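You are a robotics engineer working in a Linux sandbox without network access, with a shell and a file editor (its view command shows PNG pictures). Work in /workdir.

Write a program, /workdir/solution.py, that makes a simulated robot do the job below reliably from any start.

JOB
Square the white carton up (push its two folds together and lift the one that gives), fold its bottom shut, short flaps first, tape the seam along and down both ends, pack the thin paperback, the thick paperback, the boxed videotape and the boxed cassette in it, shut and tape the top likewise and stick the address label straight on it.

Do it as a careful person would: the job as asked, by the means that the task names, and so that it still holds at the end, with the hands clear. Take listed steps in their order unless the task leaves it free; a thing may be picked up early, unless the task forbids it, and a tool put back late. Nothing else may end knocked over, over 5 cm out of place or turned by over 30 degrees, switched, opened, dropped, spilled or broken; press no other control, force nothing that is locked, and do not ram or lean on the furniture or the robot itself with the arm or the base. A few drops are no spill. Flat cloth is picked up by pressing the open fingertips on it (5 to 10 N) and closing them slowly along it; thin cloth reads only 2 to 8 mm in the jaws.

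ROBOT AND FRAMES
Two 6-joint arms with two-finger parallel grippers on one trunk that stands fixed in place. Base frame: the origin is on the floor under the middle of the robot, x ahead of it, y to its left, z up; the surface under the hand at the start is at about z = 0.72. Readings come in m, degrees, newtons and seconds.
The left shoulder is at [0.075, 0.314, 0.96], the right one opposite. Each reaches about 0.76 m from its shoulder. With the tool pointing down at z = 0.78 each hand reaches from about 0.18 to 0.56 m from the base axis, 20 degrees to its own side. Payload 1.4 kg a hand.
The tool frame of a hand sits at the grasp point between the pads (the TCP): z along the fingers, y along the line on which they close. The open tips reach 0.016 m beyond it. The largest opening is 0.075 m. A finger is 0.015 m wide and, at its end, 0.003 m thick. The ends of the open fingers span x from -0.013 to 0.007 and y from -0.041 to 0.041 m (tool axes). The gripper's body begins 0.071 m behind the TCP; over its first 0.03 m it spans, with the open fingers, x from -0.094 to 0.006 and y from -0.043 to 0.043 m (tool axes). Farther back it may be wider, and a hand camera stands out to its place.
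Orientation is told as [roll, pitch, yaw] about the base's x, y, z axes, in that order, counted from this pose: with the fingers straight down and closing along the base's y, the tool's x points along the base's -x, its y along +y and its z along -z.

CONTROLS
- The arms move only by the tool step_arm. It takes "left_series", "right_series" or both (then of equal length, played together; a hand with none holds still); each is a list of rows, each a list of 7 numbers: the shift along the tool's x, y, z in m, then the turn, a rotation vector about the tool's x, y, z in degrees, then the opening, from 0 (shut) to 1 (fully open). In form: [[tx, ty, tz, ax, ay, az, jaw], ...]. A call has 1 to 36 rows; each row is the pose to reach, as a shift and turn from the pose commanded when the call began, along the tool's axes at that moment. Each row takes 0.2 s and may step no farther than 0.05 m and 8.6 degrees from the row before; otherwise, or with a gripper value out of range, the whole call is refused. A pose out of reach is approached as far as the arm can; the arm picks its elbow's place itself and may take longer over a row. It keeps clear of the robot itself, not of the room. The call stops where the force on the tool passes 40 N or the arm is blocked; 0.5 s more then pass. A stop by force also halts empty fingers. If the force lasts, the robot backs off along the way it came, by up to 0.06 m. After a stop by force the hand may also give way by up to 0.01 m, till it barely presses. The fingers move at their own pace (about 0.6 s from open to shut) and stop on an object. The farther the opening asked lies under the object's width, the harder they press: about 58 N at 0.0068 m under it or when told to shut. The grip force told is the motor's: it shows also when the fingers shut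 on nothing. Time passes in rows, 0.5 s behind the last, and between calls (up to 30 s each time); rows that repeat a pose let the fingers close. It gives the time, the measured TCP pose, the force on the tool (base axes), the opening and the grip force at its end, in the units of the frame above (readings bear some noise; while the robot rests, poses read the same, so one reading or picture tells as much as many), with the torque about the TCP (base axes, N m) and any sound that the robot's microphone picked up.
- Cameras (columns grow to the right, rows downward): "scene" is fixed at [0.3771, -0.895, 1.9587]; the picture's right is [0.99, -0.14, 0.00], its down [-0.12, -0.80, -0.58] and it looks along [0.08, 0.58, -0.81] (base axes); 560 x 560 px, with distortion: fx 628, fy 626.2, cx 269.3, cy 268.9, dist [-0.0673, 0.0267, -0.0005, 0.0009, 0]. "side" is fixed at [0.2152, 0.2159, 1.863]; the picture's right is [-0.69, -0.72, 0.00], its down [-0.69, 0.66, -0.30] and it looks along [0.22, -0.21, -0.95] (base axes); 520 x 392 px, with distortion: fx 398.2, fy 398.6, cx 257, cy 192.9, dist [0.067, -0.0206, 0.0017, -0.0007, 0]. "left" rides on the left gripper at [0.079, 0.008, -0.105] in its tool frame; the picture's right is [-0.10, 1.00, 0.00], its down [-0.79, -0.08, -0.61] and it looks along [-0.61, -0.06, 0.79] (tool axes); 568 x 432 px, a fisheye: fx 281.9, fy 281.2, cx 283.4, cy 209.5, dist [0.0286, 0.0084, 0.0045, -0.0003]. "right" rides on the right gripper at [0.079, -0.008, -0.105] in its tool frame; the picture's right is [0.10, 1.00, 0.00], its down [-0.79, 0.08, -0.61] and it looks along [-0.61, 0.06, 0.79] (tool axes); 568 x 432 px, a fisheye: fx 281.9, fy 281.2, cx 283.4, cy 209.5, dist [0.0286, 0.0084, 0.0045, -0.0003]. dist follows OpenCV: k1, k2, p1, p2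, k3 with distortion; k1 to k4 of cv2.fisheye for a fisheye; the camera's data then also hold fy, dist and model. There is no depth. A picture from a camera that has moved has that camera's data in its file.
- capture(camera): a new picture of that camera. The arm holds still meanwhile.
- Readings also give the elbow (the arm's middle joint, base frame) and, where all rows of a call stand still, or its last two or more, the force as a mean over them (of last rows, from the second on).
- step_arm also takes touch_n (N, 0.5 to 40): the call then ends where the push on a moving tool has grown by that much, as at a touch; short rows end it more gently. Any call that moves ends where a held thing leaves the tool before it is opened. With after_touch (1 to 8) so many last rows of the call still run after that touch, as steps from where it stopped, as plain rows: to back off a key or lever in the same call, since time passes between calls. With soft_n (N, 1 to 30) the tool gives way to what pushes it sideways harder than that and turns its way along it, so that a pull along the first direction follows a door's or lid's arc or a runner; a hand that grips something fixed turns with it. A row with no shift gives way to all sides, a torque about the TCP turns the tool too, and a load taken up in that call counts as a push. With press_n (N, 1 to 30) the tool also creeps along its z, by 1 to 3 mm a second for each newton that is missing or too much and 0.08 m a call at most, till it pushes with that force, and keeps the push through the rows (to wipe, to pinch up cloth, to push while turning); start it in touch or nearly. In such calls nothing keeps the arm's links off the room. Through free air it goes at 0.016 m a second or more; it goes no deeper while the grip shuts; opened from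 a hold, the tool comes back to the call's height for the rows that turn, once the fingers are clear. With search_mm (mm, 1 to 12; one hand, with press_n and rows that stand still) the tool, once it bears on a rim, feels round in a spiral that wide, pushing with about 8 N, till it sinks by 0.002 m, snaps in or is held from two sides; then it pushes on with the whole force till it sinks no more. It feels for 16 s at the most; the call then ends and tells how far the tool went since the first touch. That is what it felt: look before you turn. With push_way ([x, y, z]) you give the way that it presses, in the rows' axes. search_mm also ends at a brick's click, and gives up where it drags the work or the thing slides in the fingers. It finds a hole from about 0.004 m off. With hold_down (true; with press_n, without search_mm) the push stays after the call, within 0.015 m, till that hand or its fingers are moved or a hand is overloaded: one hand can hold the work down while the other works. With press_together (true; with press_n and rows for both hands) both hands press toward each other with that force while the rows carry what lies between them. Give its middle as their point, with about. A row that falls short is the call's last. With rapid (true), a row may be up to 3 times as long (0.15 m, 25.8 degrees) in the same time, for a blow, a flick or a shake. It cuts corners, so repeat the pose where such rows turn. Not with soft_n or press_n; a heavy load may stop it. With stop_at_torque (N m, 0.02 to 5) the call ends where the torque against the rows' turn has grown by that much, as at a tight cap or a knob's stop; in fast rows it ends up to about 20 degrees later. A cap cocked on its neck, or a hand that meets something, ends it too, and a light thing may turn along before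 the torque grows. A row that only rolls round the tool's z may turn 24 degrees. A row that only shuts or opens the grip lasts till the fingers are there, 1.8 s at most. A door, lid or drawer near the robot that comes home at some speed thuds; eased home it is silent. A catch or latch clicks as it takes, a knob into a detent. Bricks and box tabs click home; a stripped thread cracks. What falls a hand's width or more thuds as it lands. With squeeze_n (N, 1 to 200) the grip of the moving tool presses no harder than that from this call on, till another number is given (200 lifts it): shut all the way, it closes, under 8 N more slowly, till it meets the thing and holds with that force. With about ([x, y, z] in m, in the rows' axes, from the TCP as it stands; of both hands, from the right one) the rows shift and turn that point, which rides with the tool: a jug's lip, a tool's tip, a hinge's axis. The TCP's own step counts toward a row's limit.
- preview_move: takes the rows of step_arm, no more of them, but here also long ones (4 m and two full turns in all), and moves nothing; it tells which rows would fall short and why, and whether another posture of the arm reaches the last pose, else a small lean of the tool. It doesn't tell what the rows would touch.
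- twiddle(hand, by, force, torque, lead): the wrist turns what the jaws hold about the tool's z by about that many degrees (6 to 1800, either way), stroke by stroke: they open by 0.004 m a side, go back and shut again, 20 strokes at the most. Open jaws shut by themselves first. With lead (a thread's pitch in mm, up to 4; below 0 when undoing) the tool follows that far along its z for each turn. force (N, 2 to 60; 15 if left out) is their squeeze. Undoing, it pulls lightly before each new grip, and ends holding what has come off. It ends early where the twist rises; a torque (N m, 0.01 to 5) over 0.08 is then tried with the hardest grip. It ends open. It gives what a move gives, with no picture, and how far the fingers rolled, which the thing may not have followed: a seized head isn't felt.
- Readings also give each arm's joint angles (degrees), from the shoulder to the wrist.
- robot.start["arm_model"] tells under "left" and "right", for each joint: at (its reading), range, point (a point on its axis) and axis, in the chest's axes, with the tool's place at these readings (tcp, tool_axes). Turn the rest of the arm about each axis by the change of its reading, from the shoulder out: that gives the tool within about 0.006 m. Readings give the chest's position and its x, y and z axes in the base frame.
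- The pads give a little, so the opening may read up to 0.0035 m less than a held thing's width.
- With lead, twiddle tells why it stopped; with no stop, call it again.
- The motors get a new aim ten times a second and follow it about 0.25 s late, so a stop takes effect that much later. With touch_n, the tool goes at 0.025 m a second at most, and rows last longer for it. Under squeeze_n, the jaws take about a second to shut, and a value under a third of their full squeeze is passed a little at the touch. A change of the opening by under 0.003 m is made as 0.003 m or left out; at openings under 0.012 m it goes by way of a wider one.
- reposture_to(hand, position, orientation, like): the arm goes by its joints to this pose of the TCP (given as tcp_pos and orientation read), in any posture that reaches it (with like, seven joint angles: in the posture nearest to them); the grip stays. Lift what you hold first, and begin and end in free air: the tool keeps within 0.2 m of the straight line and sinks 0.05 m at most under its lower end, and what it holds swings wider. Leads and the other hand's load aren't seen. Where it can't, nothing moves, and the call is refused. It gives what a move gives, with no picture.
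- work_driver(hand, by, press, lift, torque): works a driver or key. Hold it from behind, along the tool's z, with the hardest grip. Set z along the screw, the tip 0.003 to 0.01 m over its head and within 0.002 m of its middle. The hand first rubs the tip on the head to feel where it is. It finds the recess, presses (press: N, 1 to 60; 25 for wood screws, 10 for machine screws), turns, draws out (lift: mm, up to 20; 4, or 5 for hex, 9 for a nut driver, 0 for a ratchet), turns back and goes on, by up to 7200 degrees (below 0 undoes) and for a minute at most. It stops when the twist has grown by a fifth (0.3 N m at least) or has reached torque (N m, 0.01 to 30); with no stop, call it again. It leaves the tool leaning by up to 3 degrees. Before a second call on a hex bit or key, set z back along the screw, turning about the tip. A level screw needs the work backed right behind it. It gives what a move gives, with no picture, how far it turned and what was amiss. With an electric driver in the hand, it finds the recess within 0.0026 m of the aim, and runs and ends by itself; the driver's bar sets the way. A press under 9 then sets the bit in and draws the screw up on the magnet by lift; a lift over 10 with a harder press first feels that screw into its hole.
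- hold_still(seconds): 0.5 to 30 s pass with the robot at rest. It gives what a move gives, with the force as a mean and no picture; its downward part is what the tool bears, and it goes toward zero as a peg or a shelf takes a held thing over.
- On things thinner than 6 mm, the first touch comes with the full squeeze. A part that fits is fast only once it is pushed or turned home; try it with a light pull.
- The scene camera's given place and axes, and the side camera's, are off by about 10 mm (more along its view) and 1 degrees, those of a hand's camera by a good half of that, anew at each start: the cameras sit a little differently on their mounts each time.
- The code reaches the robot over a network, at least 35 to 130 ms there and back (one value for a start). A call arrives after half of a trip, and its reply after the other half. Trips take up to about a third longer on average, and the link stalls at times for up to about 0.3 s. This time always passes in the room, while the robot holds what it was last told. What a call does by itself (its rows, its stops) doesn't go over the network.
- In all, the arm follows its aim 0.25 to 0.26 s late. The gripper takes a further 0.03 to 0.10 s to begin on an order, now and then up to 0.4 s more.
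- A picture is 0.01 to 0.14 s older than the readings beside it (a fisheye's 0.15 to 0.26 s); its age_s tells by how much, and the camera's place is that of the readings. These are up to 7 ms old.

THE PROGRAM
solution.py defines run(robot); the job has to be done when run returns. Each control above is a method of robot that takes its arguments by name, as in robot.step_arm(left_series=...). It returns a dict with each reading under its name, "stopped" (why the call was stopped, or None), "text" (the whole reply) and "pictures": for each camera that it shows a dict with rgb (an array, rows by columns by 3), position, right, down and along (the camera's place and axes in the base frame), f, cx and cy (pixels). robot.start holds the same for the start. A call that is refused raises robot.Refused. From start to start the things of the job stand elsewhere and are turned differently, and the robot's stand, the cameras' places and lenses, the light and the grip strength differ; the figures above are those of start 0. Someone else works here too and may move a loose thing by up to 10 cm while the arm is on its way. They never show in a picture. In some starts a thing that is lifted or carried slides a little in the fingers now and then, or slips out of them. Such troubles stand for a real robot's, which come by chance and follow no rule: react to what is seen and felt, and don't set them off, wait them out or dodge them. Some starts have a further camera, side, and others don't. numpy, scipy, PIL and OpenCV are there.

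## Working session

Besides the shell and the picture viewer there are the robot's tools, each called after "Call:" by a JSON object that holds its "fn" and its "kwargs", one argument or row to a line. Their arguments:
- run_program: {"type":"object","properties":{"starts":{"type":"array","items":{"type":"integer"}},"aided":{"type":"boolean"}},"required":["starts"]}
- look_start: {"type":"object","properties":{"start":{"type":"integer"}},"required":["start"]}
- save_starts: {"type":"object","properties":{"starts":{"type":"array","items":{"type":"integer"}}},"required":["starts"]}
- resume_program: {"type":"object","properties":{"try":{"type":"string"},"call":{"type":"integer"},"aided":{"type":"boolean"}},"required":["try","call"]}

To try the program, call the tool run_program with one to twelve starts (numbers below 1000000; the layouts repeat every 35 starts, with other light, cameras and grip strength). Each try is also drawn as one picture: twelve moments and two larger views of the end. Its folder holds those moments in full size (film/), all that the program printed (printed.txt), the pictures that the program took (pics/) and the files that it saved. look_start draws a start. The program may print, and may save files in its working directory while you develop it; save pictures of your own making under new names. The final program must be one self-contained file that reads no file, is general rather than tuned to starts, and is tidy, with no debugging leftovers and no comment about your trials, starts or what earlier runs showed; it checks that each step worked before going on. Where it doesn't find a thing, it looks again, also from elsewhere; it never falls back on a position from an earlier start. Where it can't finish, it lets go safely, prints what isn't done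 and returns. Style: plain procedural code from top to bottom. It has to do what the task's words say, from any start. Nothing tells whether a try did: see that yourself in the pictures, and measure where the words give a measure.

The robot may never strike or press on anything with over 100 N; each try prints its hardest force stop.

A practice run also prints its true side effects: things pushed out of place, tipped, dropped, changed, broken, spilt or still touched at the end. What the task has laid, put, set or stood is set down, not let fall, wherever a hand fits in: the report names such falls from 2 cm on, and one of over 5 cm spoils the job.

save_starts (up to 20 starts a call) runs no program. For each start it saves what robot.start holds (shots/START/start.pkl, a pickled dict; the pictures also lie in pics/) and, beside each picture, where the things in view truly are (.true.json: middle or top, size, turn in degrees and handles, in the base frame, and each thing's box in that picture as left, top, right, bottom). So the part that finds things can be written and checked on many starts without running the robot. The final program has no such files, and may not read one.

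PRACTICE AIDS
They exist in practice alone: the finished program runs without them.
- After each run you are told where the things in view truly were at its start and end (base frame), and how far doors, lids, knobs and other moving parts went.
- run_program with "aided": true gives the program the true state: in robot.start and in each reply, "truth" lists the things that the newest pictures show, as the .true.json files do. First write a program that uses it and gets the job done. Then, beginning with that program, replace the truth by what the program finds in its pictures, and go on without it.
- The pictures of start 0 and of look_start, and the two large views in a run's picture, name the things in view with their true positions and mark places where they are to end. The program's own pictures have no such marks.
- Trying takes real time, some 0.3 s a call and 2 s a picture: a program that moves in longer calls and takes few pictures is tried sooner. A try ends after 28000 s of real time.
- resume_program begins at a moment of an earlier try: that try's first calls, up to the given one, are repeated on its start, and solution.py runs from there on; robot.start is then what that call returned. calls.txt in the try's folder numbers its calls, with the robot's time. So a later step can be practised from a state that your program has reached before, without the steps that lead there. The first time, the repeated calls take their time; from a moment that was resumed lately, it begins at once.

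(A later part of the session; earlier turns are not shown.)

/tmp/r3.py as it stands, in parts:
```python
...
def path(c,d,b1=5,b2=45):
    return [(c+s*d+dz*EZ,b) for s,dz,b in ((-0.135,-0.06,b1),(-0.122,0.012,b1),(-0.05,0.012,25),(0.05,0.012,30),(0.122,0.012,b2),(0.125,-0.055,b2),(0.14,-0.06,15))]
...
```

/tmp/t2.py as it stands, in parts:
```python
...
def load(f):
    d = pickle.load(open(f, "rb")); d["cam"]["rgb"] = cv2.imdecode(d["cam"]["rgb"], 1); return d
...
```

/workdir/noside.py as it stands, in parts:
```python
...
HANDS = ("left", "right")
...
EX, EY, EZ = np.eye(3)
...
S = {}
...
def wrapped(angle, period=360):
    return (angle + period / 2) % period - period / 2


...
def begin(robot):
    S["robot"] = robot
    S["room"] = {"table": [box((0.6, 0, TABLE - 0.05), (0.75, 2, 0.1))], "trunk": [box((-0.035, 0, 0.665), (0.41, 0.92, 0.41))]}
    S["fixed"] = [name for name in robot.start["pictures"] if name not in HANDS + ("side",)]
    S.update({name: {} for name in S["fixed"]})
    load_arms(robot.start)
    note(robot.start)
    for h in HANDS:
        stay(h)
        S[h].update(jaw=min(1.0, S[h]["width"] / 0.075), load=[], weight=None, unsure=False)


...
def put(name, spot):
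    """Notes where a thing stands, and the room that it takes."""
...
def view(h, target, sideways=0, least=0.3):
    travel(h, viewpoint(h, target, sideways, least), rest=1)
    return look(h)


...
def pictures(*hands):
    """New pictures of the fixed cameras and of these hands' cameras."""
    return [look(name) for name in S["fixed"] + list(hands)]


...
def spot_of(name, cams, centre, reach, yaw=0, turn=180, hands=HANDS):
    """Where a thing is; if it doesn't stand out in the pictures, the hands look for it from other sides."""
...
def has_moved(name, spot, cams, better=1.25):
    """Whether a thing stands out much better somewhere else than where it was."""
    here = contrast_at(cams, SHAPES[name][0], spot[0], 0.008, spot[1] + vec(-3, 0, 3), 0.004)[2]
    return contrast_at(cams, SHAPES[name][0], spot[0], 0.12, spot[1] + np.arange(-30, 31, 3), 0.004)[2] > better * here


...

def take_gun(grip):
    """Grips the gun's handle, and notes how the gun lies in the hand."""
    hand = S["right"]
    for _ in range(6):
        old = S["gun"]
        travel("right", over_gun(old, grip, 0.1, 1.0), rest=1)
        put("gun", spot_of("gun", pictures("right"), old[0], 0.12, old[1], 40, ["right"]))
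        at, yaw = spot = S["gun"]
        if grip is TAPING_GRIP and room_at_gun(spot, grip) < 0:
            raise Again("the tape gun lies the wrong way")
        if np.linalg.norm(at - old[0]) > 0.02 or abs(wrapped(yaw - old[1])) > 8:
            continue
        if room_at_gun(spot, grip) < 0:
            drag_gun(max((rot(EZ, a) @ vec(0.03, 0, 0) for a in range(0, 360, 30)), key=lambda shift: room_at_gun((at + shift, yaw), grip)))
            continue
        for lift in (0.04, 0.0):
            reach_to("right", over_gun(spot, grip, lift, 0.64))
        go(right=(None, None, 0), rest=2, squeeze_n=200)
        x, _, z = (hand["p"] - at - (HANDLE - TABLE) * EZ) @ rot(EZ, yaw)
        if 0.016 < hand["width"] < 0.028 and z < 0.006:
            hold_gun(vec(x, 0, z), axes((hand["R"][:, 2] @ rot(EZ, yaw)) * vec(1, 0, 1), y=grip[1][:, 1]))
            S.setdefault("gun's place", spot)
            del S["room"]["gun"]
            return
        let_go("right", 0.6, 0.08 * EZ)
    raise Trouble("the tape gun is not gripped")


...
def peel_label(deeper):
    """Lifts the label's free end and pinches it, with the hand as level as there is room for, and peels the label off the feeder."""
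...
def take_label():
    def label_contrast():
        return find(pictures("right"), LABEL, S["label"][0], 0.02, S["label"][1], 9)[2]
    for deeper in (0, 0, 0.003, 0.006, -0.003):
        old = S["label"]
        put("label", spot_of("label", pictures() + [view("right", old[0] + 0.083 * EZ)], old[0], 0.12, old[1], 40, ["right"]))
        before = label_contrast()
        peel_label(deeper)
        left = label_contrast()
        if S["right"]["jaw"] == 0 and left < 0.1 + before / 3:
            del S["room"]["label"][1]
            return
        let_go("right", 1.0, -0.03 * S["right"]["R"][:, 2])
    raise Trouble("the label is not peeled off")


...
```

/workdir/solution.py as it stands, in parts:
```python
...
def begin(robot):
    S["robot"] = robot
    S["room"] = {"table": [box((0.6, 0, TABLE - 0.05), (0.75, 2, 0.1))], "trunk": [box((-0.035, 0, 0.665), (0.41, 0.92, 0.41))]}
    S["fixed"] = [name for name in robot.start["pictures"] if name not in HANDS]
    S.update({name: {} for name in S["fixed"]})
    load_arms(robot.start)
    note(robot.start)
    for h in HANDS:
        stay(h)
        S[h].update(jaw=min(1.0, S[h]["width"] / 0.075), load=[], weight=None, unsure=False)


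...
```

View /workdir/v/f999999.png

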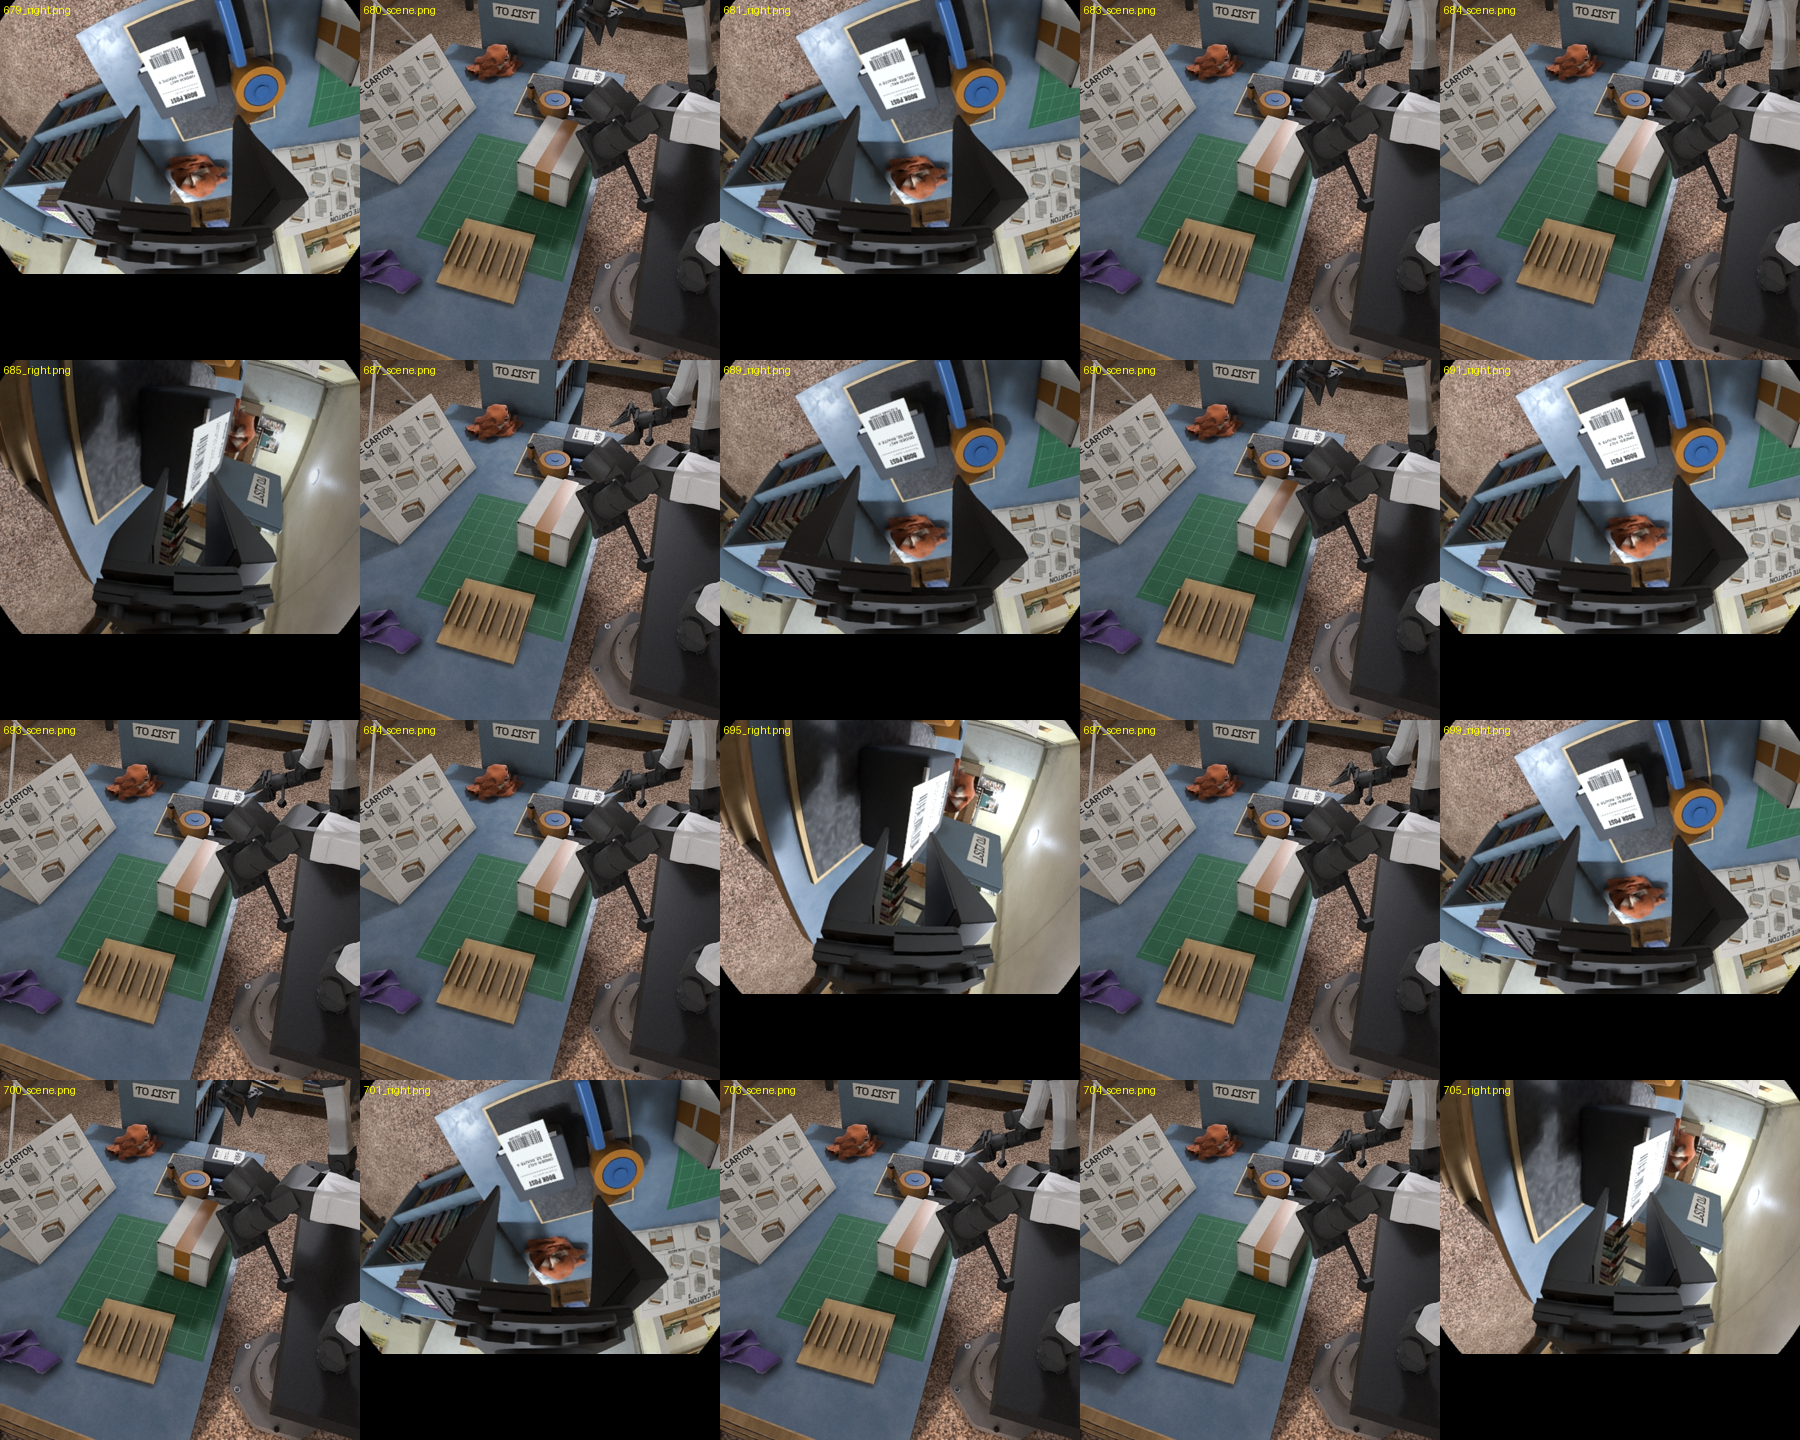

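View /workdir/v/f900019.png

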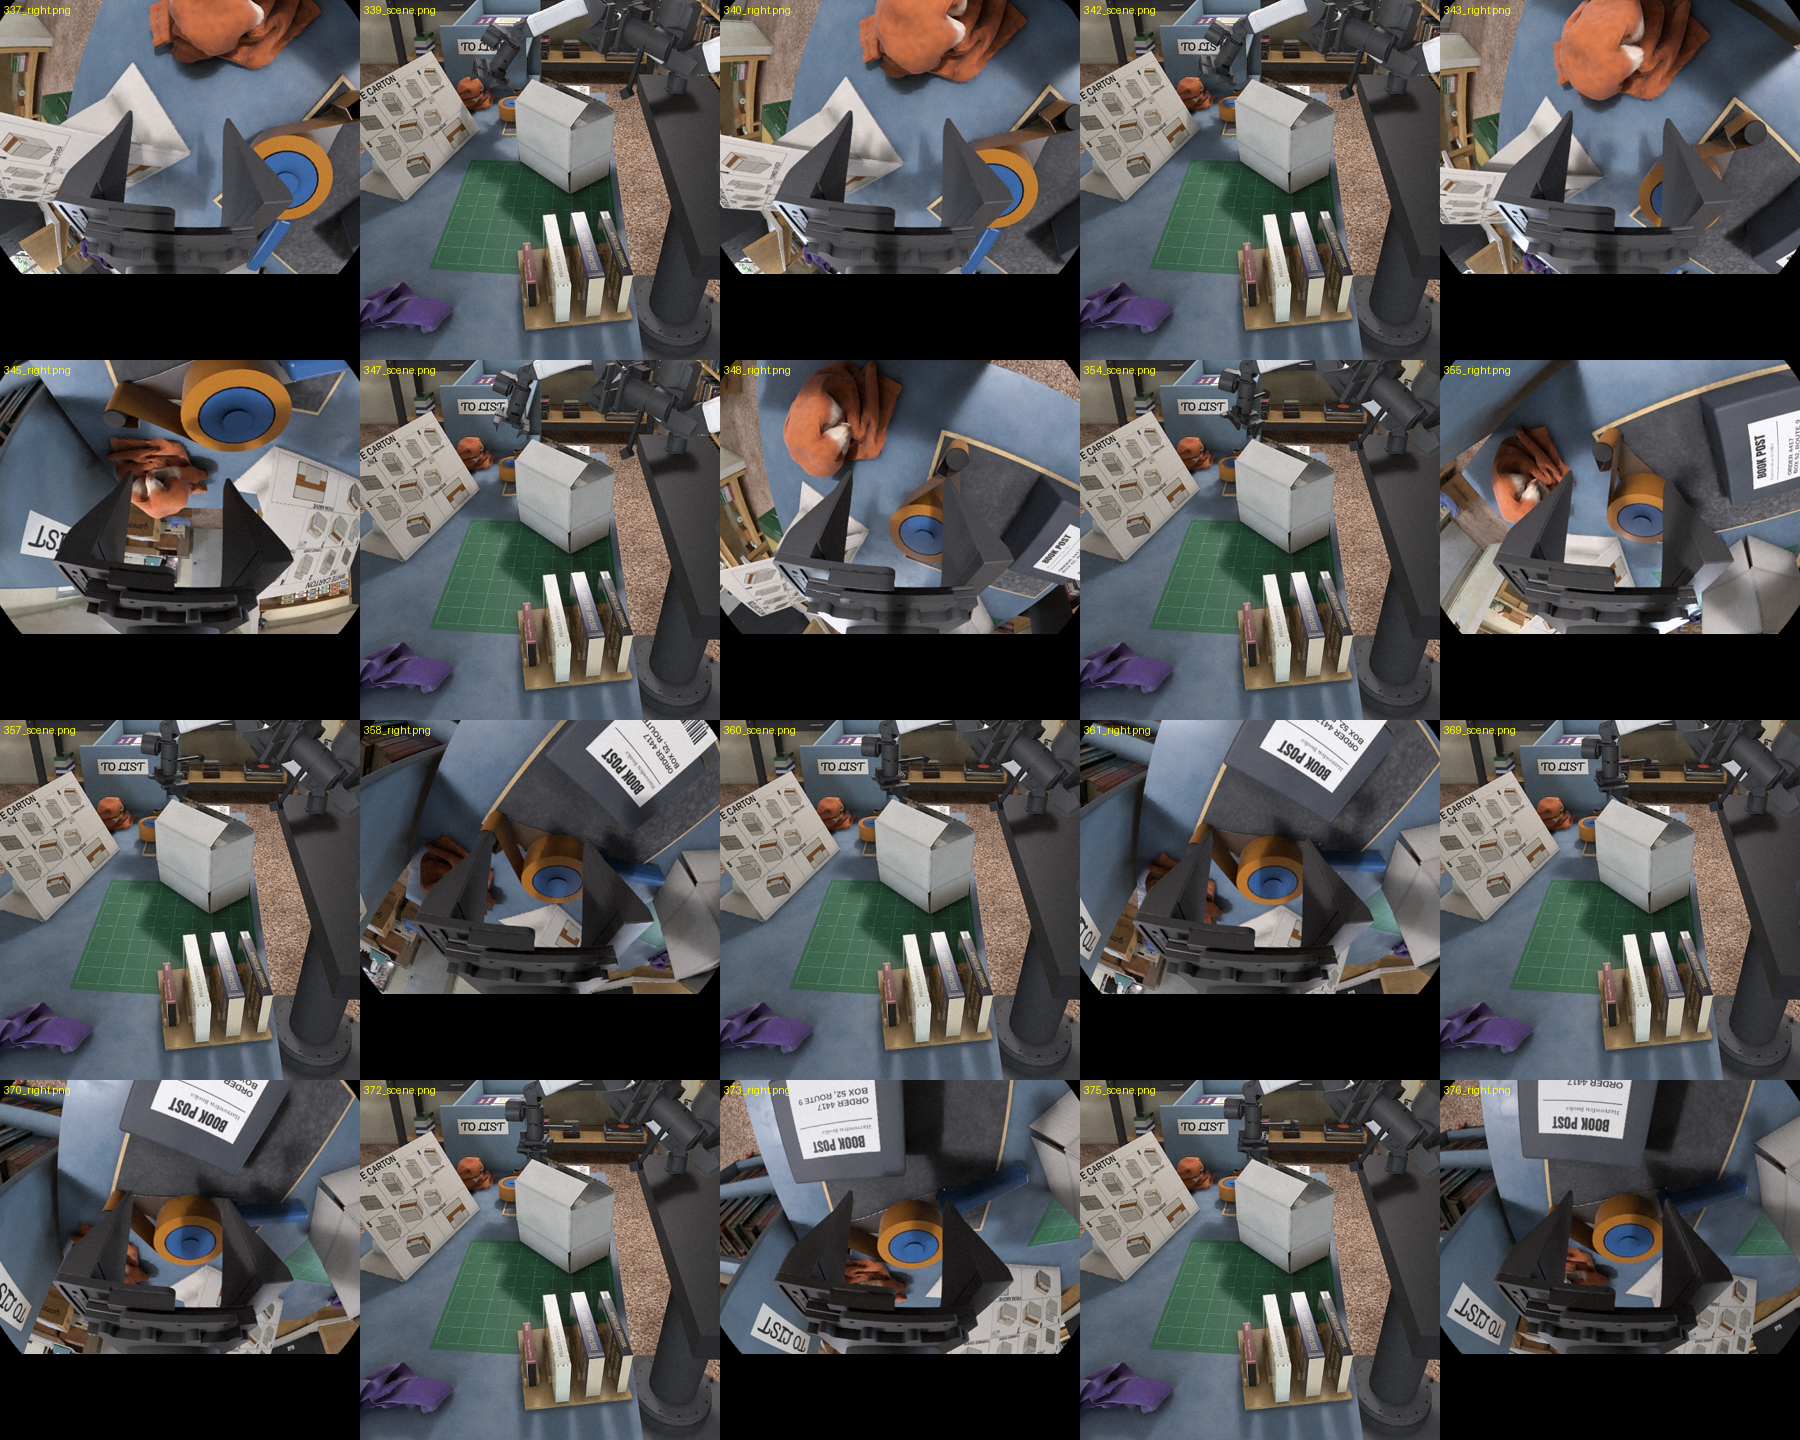

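View /workdir/v/f400014.png

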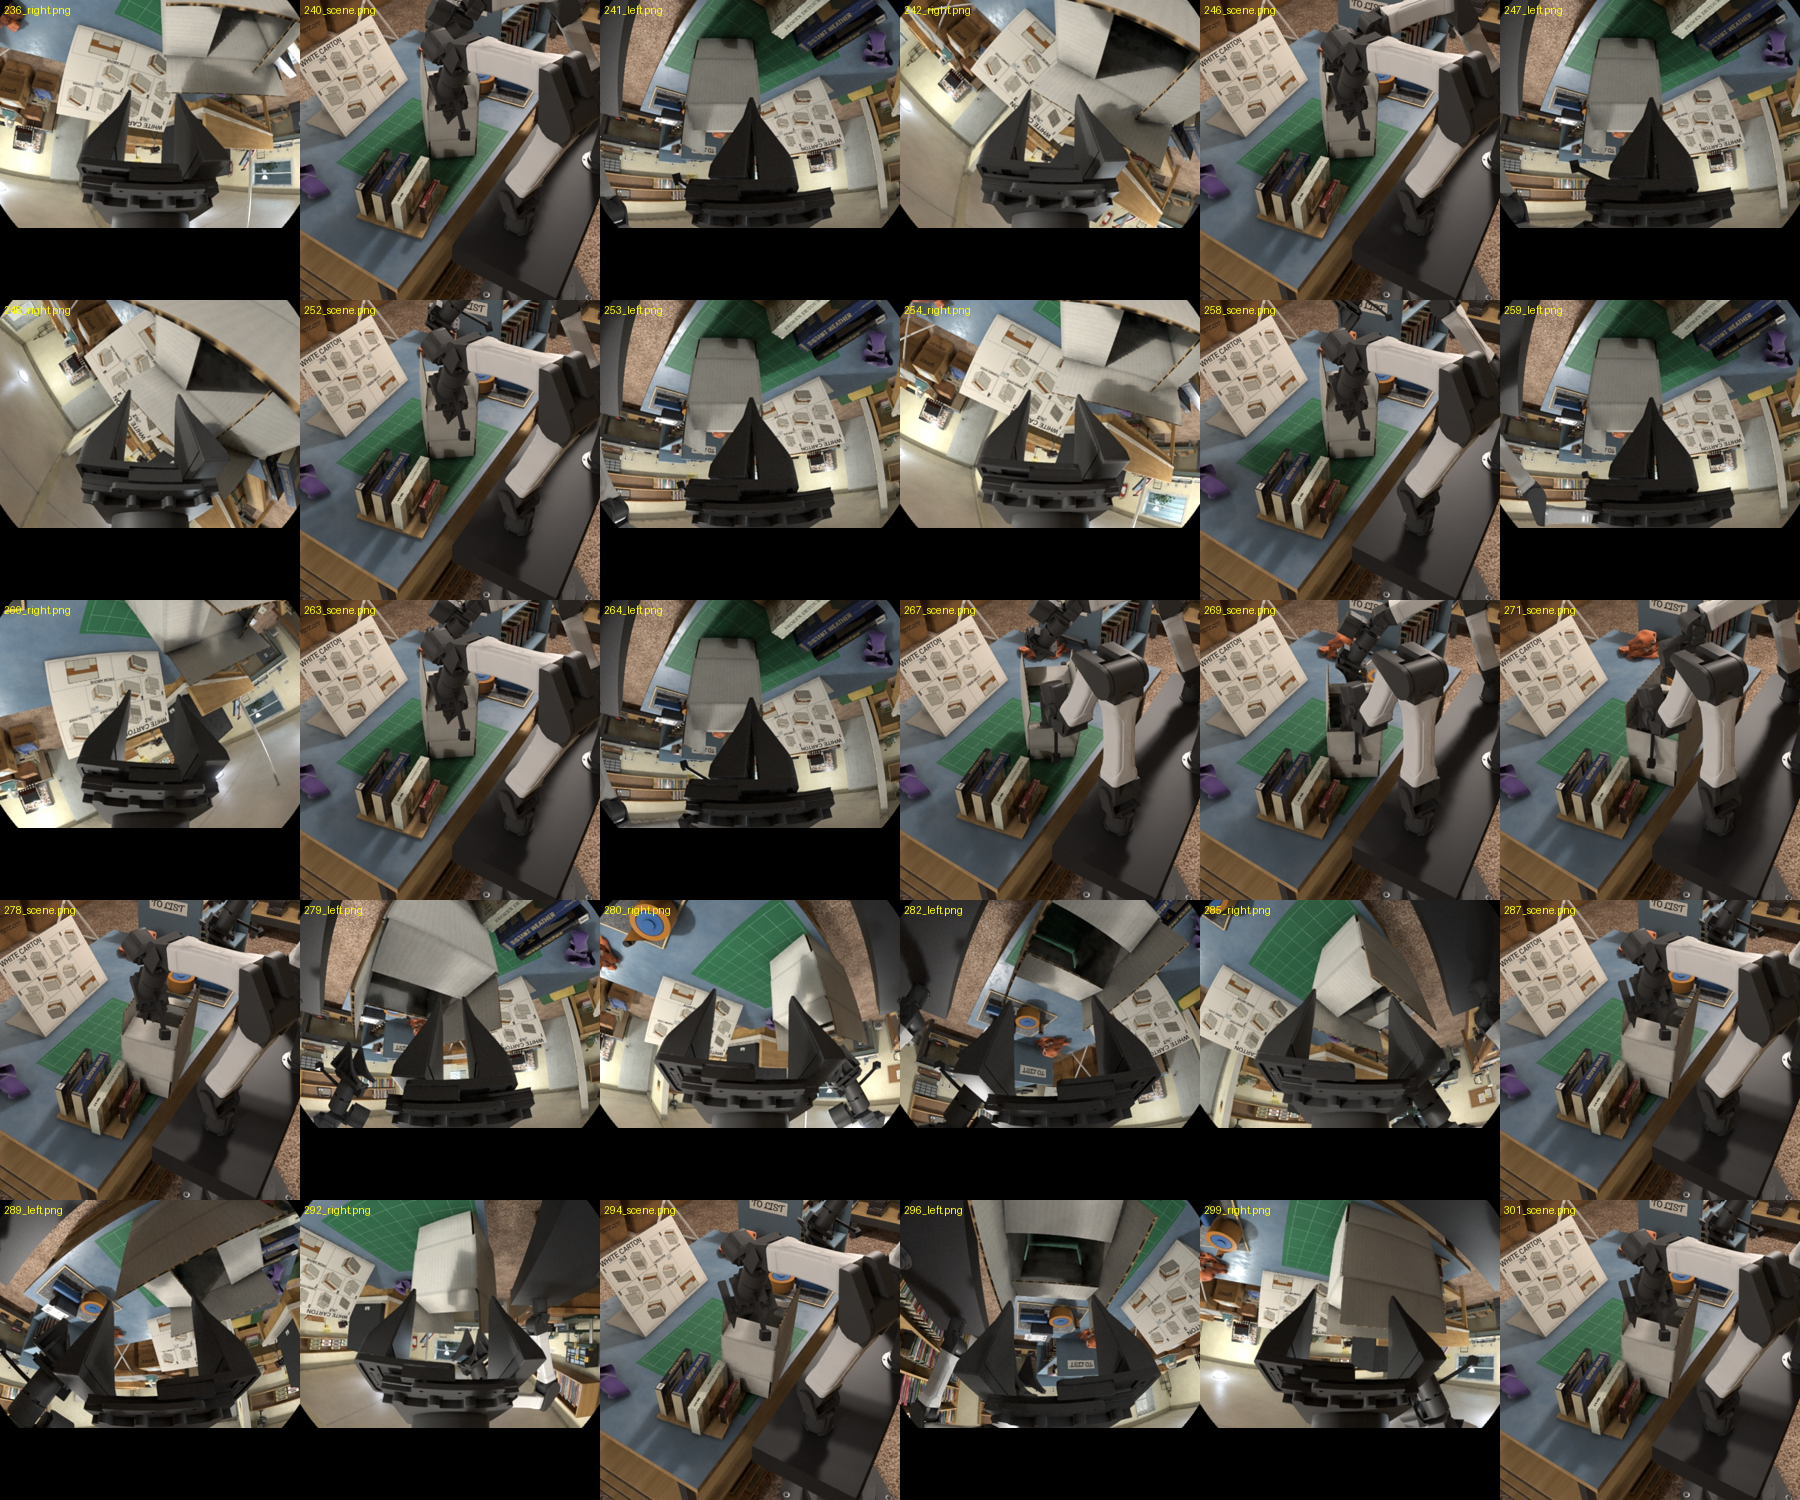

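```bash
cd /workdir; for f in peel_label has_moved spot_of find contrast_at from_above recover_gun lay_gun shift_gun drag_gun return_gun withdraw put; do awk -v n="^def $f\\\\(" '$0~n{p=1;print;next} p&&/^(def|class|#|[A-Z@])/{exit} p' solution.py; done; grep -n "^SHAPES" -A6 solution.py; grep -n 'has_moved(\|spot_of("gun"' solution.py; python3 - <<'E'
import glob, os
from PIL import Image, ImageDraw
s="900019"
fs = [f for f in sorted(glob.glob(f"runs/147_start{s}/pics/*.png"), key=lambda f: int(os.path.basename(f).split("_")[0])) if "left" not in f][-44:-20]
cols = 6; w = 300
W = Image.new("RGB",(1800,w*4))
for j,f in enumerate(fs):
    im = Image.open(f).convert("RGB"); im.thumbnail((w,w)); ImageDraw.Draw(im).text((4,4),os.path.basename(f),fill="yellow")
    W.paste(im,(j%cols*w,j//cols*w))
W.save("v/a.png")
E
```

```text
def peel_label(deeper):
    """Lifts the label's free end and pinches it, with the hand as level as there is room for, and peels the label off the feeder."""
    def ways(slope):
        wide = min(1.0, (0.02 + 0.016 * sind(slope)) / cosd(slope) / 0.075)
        return [scoop(slope, 0, wide, 0.022, 0.006), scoop(slope, 0, wide, -deeper, 0.008),
                *[scoop(slope, slope * t, wide + t * (0.2 - wide), -deeper * (1 - t)) for t in (0, 0.25, 0.5, 0.75, 1)],
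                scoop(slope, slope, 0), moved(scoop(slope, slope, 0), 0.11 * EZ)]
    slope = max(range(28, 63, 2), key=lambda slope: min(ease("right", ways(slope), "label"), 0.007))
    before, under, *lifting, shut, off = ways(slope)
    travel("right", before, rest=1)
    if has_moved("label", S["label"], pictures()):
        return
    settle(right=before)
    reach_to("right", under)
    go(right=[moved(way, S["right"]["aim"][0] - under[0]) for way in lifting], step=0.005, rest=1)
    go(right=moved(shut, S["right"]["aim"][0] - lifting[-1][0]), rest=3, squeeze_n=6)
    go(right=off, step=0.01)


def has_moved(name, spot, cams, better=1.25):
    """Whether a thing stands out much better somewhere else than where it was."""
    here = contrast_at(cams, SHAPES[name][0], spot[0], 0.008, spot[1] + vec(-3, 0, 3), 0.004)[2]
    return contrast_at(cams, SHAPES[name][0], spot[0], 0.12, spot[1] + np.arange(-30, 31, 3), 0.004)[2] > better * here


def spot_of(name, cams, centre, reach, yaw=0, turn=180, hands=HANDS):
    """Where a thing is; if it doesn't stand out in the pictures, the hands look for it from other sides."""
    shapes, enough = SHAPES[name]
    for h, sideways in [(h, sideways) for sideways in (0, 30, -30) for h in hands] + [(None, 0)]:
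        at, found, contrast = find(cams, shapes, centre, reach, yaw, turn)
        if contrast > enough * (1 if h else 0.7):
            return at, wrapped(found)
        if h:
            cams, reach = cams + [view(h, vec(*centre[:2], TABLE), sideways)], max(reach, 0.15)
    raise Trouble(f"the {name} is not found")


def find(cams, shapes, centre, reach, yaw=0, turn=180):
    """Searches coarsely and then finely; gives the place on the table, the turn and the contrast."""
    at, yaw, _ = contrast_at(cams, shapes, centre, reach, yaw + np.arange(-turn, turn + 1, 3), 0.004)
    at, yaw, _ = contrast_at(cams, shapes, at, 0.008, yaw + np.arange(-3, 3.1, 0.75), 0.002)
    return contrast_at(cams, shapes, at, 0.003, yaw + np.arange(-1, 1.1, 0.25), 0.001)


def contrast_at(cams, shapes, centre, reach, yaws, pixel):
    """The place and turn at which shapes (height, paint, weight, outline) stand out most, and how much."""
    n, k = round(reach / pixel), round(max(np.linalg.norm(s[3], axis=1).max() for s in shapes) / pixel) + 6
    steps = np.arange(-n - k, n + k + 1) * pixel
    score = np.zeros((len(yaws), 2 * n + 1, 2 * n + 1))
    for z, kind, weight, outline in shapes:
        values, seen = from_above(cams, kind, vec(*centre[:2], z) + steps[:, None, None] * EX + steps[:, None] * EY)
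        around = cv2.GaussianBlur(values, (0, 0), 2) / np.maximum(cv2.GaussianBlur(seen, (0, 0), 2), 1e-3)
        detail = np.clip((values - around) * seen, -0.2, 0.2)
        for i, yaw in enumerate(yaws):
            corners = (outline @ rot(EZ, yaw)[:2, :2].T / pixel + k + 0.375)[:, ::-1]
            mask = cv2.fillConvexPoly(np.zeros((8 * k + 4, 8 * k + 4), np.uint8), np.int32(np.round(corners * 64)), 1, shift=4)
            mask = cv2.resize(np.float32(mask), (2 * k + 1, 2 * k + 1), interpolation=cv2.INTER_AREA)
            edge = mask - cv2.GaussianBlur(mask, (0, 0), 2)
            score[i] += weight * cv2.matchTemplate(detail, edge / (edge * edge).sum(), cv2.TM_CCORR)
    i, x, y = np.unravel_index(score.argmax(), score.shape)
    return vec(centre[0] + (x - n) * pixel, centre[1] + (y - n) * pixel, TABLE), float(yaws[i]), float(score.max())


def from_above(cams, kind, points):
    """The pictures laid over each other at a table of points; nearer cameras count more."""
    total, weights = 0.0, 1e-9
    for cam in cams:
        values, seen = sample(cam, paint(cam, kind), project(cam, points))
        weight = seen / ((points - cam["at"]) ** 2).sum(2) ** 1.5
        total, weights = total + values * weight, weights + weight
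    return (total / weights).astype(np.float32), np.float32(weights > 1e-6)


def recover_gun():
    """Lays the gun down if it is still held, or looks for it below the hand from which it has slipped."""
    if S["right"]["load"]:
        park_held_gun()
    if "gun" not in S["room"]:
        hand, (at, R) = S["right"], S["grip"]
        find_fallen_gun((hand["p"] - hand["R"] @ R.T @ at) * vec(1, 1, 0) + TABLE * EZ)


def lay_gun(spot):
    go(right=[over_gun(spot, S["grip"], 0.025), over_gun(spot, S["grip"], -0.002)], step=0.008, rest=1)
    let_go("right", 0.6, 0.1 * EZ)
    put("gun", spot)


def shift_gun(to):
    """Carries the gun from where it lies to another place on the board."""
    take_gun(PLAIN_GRIP)
    at, yaw = S["gun"]
    spots = [(at + t * (to[0] - at), yaw + t * wrapped(to[1] - yaw)) for t in np.linspace(0, 1, 7)]
    lift = max((0.025, 0.09), key=lambda z: min(ease("right", [over_gun(spot, S["grip"], z) for spot in spots[1:-1]], "table", "board"), 0.008))
    go(right=[over_gun(spot, S["grip"], lift) for spot in spots], step=0.02)
    lay_gun(to)


def drag_gun(shift):
    """Slides the gun with the fingertips pressed on the middle of its tape roll."""
    hub, R = beside(S["gun"], *ROLL[:2], 0.786 - TABLE), rot(EZ, S["gun"][1]) @ rot(EY, -15) @ DOWN
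    travel("right", finger(hub + 0.03 * EZ, R, 0))
    reach_to("right", finger(hub + 0.008 * EZ, R, 0))
    go(right=[leaning("right", finger(hub + part * shift, R, 0), 8 * part * unit(shift) - 12 * EZ) for part in (0, 0.3, 1)], step=0.008, rest=1)
    go(right=[(S["right"]["p"], R), (S["right"]["p"] + 0.05 * EZ,)])
    put("gun", (S["gun"][0] + shift, S["gun"][1]))


def return_gun():
    recover_gun()
    at, yaw = S["gun's place"]
    if np.linalg.norm(S["gun"][0] - at) > 0.015 or abs(wrapped(S["gun"][1] - yaw)) > 8:
        shift_gun((at, yaw))


def withdraw():
    """Lets the hands go slack and lifts them off whatever they touch."""
    for h in HANDS:
        go(**{h: (S[h]["p"], S[h]["R"])}, step=0.02)
        if not S[h]["load"]:
            let_go(h, min(1.0, S[h]["width"] / 0.075 + 0.25), 0.03 * (EZ - S[h]["R"][:, 2]))


def put(name, spot):
    """Notes where a thing stands, and the room that it takes."""
    S[name] = spot[:2]
    if name in ITEMS:
        length, width, height = ITEMS[name]["size"]
        parts = [(0, 0, length, width, RACK_FLOOR + height)]
    else:
        parts = {"gun": [(0, 0, 0.124, 0.025, 0.77), (0.06, 0, 0.025, 0.07, 0.786), (0.129, 0.027, 0.106, 0.06, 0.786),
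                         (0.129, 0.027, 0.06, 0.106, 0.786), (0.205, -0.018, 0.085, 0.06, 0.786)],
                 "label": [(0.026, 0, 0.12, 0.118, 0.803)], "board": [(0, 0, 0.34, 0.27, 0.728)],
                 "rack": [(0, 0, 0.205, 0.2, 0.75)]}[name]
    S["room"][name] = standing(spot, parts)
    if name == "label":
        S["room"][name].append(box(spot[0] + 0.082 * EZ, (0.114, 0.076, 0.004), rot(EZ, spot[1])))


982:SHAPES = {"flat carton": (FLAT, 0.07), "gun": (GUN, 0.15), "label": (LABEL, 0.25), "board": (BOARD, 0.045), "rack": (RACK, 0.11)}
983-
984-
985-def spot_of(name, cams, centre, reach, yaw=0, turn=180, hands=HANDS):
986-    """Where a thing is; if it doesn't stand out in the pictures, the hands look for it from other sides."""
987-    shapes, enough = SHAPES[name]
988-    for h, sideways in [(h, sideways) for sideways in (0, 30, -30) for h in hands] + [(None, 0)]:
997:def has_moved(name, spot, cams, better=1.25):
1020:    put("gun", spot_of("gun", cams, S["board"][0], 0.2, hands=["right"]))
1104:def flat_has_moved():
1107:    if not has_moved("flat carton", flat_spot(), pictures(*HANDS)):
1129:    if flat_has_moved():
1276:            if not flat_has_moved():
1683:        put("gun", spot_of("gun", pictures("right"), old[0], 0.12, old[1], 40, ["right"]))
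1743:    put("gun", spot_of("gun", cams, near, 0.25, hands=["right"]))
2083:    if wary and has_moved("rack", rack, cams, 1.15):
2289:    if has_moved("label", S["label"], pictures()):
```

View /workdir/v/a.png

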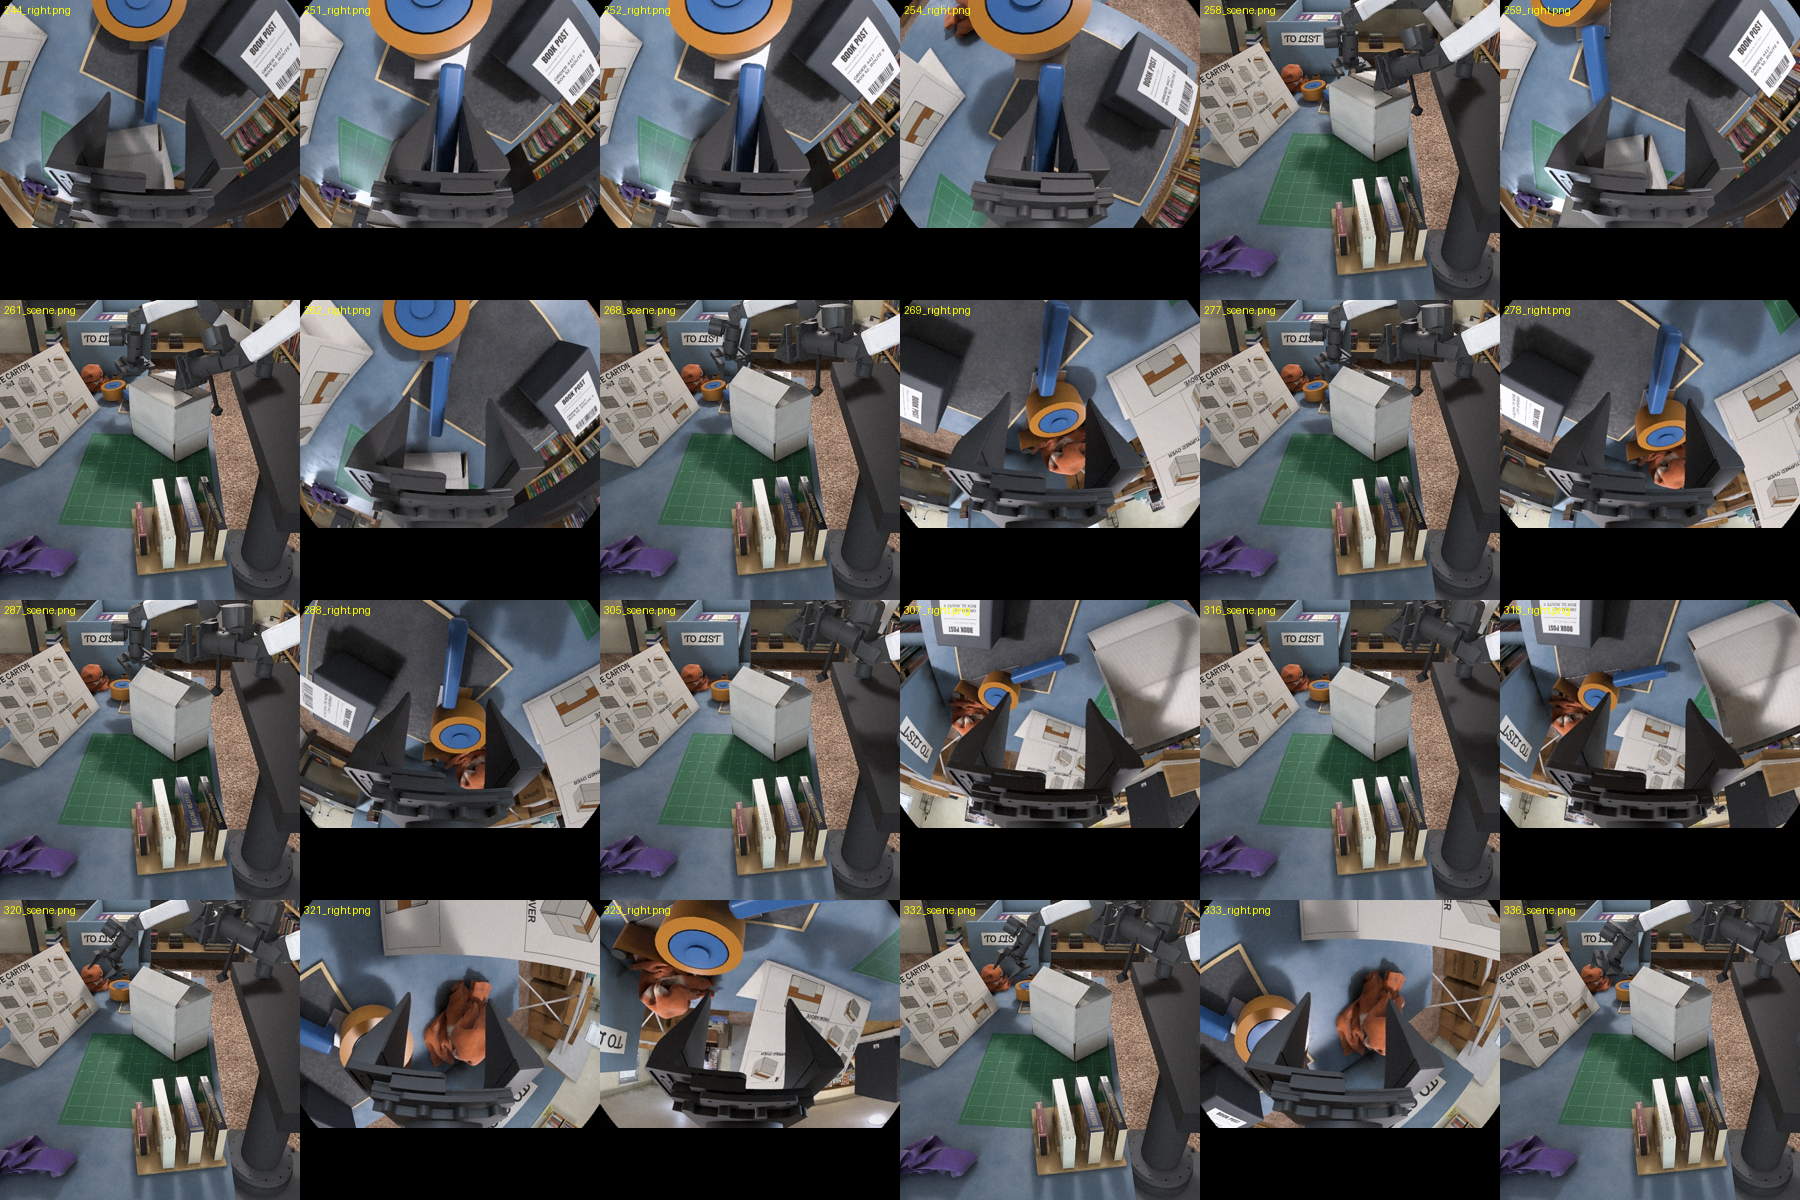

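```bash
cd /workdir && sed -n 1736,1752p solution.py; grep -n "^GUN\b" -A4 solution.py; sed -n 284,324p runs/147_start900019/calls.txt | tr '\n' ';'; awk -v n="^def room_at_gun\\\\(" '$0~n{p=1;print;next} p&&/^(def|class|#|[A-Z@])/{exit} p' solution.py; grep -n "find_fallen_gun" solution.py; python3 -c "
import json
for n in ('288','307','318','321','323'):
    print(n, json.load(open(f'runs/147_start900019/pics/{n}_right.json'))['position'])"
```

```text
        spot, S["grip"] = (propped[0] + 0.07 * EZ, propped[1]), PLAIN_GRIP
        put("gun", spot)
        travel("right", over_gun(spot, PLAIN_GRIP, 0.08, 1.0))
        reach_to("right", over_gun(spot, PLAIN_GRIP, 0, 1.0))
        go(right=(None, None, 0), rest=2, squeeze_n=200)
        go(right=[over_gun(spot, PLAIN_GRIP, 0.03), over_gun(S["parking"], PLAIN_GRIP, 0.1)], step=0.02)
        lay_gun(S["parking"])
    put("gun", spot_of("gun", cams, near, 0.25, hands=["right"]))


def recover_gun():
    """Lays the gun down if it is still held, or looks for it below the hand from which it has slipped."""
    if S["right"]["load"]:
        park_held_gun()
    if "gun" not in S["room"]:
        hand, (at, R) = S["right"], S["grip"]
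        find_fallen_gun((hand["p"] - hand["R"] @ R.T @ at) * vec(1, 1, 0) + TABLE * EZ)
710:GUN = [(0.782, "warm", 1.0, disc(0.129, 0.027, 0.053)), (0.784, "blue", 1.0, disc(0.129, 0.027, 0.036)),
711-       (0.765, "blue", 1.0, oblong(0, 0, 0.122, 0.026))]
712-PROPPED_GUN = ([(z + 0.018, kind, 1.0, outline * (0.89, 1) + (0.012, 0)) for z, kind, _, outline in GUN[:2]]
713-               + [(0.842 - 0.5 * x, "blue", 0.6, oblong(x, 0, 0.036, 0.026)) for x in (-0.036, 0, 0.036)])
714-LABEL = [(0.803, "pale", 1.0, oblong(0, 0, 0.114, 0.076))]
284 537.2 s capture;285 540.3 s step_arm;286 542.3 s step_arm;287 543.4 s step_arm;288 545.0 s step_arm;289 546.8 s step_arm;290 550.5 s step_arm;291 553.1 s step_arm;292 557.2 s step_arm;293 557.3 s capture;294 560.3 s step_arm;295 560.4 s capture;296 568.3 s step_arm;297 568.4 s capture;298 568.5 s capture;299 576.1 s step_arm;300 576.2 s capture;301 582.5 s step_arm;302 585.2 s step_arm;303 586.2 s step_arm;304 587.3 s step_arm;305 588.1 s step_arm;306 592.6 s step_arm;307 595.4 s step_arm;308 598.1 s step_arm;309 598.2 s capture;310 598.4 s capture;311 607.5 s step_arm;312 611.5 s step_arm;313 611.7 s capture;314 611.8 s capture;315 613.6 s step_arm;316 613.7 s capture;317 613.8 s capture;318 615.5 s step_arm;319 615.6 s capture;320 615.8 s capture;321 622.9 s step_arm;322 623.0 s capture;323 629.5 s step_arm;324 629.6 s capture;def room_at_gun(spot, grip):
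    return ease("right", [over_gun(spot, grip, lift, 0.64) for lift in (0, 0.04)], "table", "board", "gun")


1728:def find_fallen_gun(near):
1752:        find_fallen_gun((hand["p"] - hand["R"] @ R.T @ at) * vec(1, 1, 0) + TABLE * EZ)
288 [0.4946, -0.188, 0.9509]
307 [0.3448, -0.2638, 1.0514]
318 [0.3452, -0.2644, 1.0522]
321 [0.6871, -0.2209, 0.9527]
323 [0.4928, -0.2868, 0.8947]
```

```bash
cd /workdir && python3 - <<'E'
t=open('tidy_147.py').read()
def rep(a,b):
    global t
    assert t.count(a)==1,(a,t.count(a))
    t=t.replace(a,b)
rep('''def take_gun(grip):
    """Grips the gun's handle, and notes how the gun lies in the hand."""
    hand = S["right"]
    for _ in range(6):
''','''def search_gun():
    """Looks for the gun anew, however it is turned, on the whole board and round it."""
    middle = S["board"][0]
    cams = pictures() + [view("right", middle + 0.12 * EX, sideways, 0.34) for sideways in (0, -30)]
    put("gun", spot_of("gun", cams, middle, 0.3, hands=["right"]))


def take_gun(grip):
    """Grips the gun's handle, and notes how the gun lies in the hand."""
    hand, surprises = S["right"], 0
    for _ in range(8):
''')
rep('''abs(wrapped(yaw - old[1])) > 8:
            continue
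''','''abs(wrapped(yaw - old[1])) > 8:
            surprises += 1
            if surprises % 3 == 0:
                search_gun()
            continue
''')
rep('def peel_label(deeper):','def peel_label(deeper, wary):')
rep('    if has_moved("label", S["label"], pictures()):','    if wary and has_moved("label", S["label"], pictures()):')
rep('    for deeper in (0, 0, 0.003, 0.006, -0.003):\n','    for k, deeper in enumerate((0, 0, 0, 0.003, 0.006, -0.003)):\n')
rep('        peel_label(deeper)\n','        peel_label(deeper, wary=k == 0 or np.linalg.norm(S["label"][0] - old[0]) > 0.01)\n')
open('tidy_148.py','w').write(t)
rep('if name not in HANDS]\n','if name not in HANDS + ("side",)]\n')
rep('''    hand, surprises = S["right"], 0
''','''    hand, surprises = S["right"], 0
    was = S["gun"]
    if S.setdefault("searches", 0) < 3:
        S["searches"] += 1
        search_gun()
        print("search off by", np.round(S["gun"][0] - was[0], 3), round(wrapped(S["gun"][1] - was[1])))
''')
rep('''    if wary and has_moved("label", S["label"], pictures()):
''','''    if wary and has_moved("label", S["label"], pictures()):
        print("label seems moved")
''')
open('noside.py','w').write(t)
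E
diff tidy_147.py tidy_148.py; python3 -c "exec(open('noside.py').read())" && cp tidy_148.py old/ && cp noside.py solution.py
```

```text
1676a1677,1683
> def search_gun():
>     """Looks for the gun anew, however it is turned, on the whole board and round it."""
>     middle = S["board"][0]
>     cams = pictures() + [view("right", middle + 0.12 * EX, sideways, 0.34) for sideways in (0, -30)]
>     put("gun", spot_of("gun", cams, middle, 0.3, hands=["right"]))
> 
> 
1679,1680c1686,1687
<     hand = S["right"]
<     for _ in range(6):
---
>     hand, surprises = S["right"], 0
>     for _ in range(8):
1687a1695,1697
>             surprises += 1
>             if surprises % 3 == 0:
>                 search_gun()
2279c2289
< def peel_label(deeper):
---
> def peel_label(deeper, wary):
2289c2299
<     if has_moved("label", S["label"], pictures()):
---
>     if wary and has_moved("label", S["label"], pictures()):
2301c2311
<     for deeper in (0, 0, 0.003, 0.006, -0.003):
---
>     for k, deeper in enumerate((0, 0, 0, 0.003, 0.006, -0.003)):
2305c2315
<         peel_label(deeper)
---
>         peel_label(deeper, wary=k == 0 or np.linalg.norm(S["label"][0] - old[0]) > 0.01)
```

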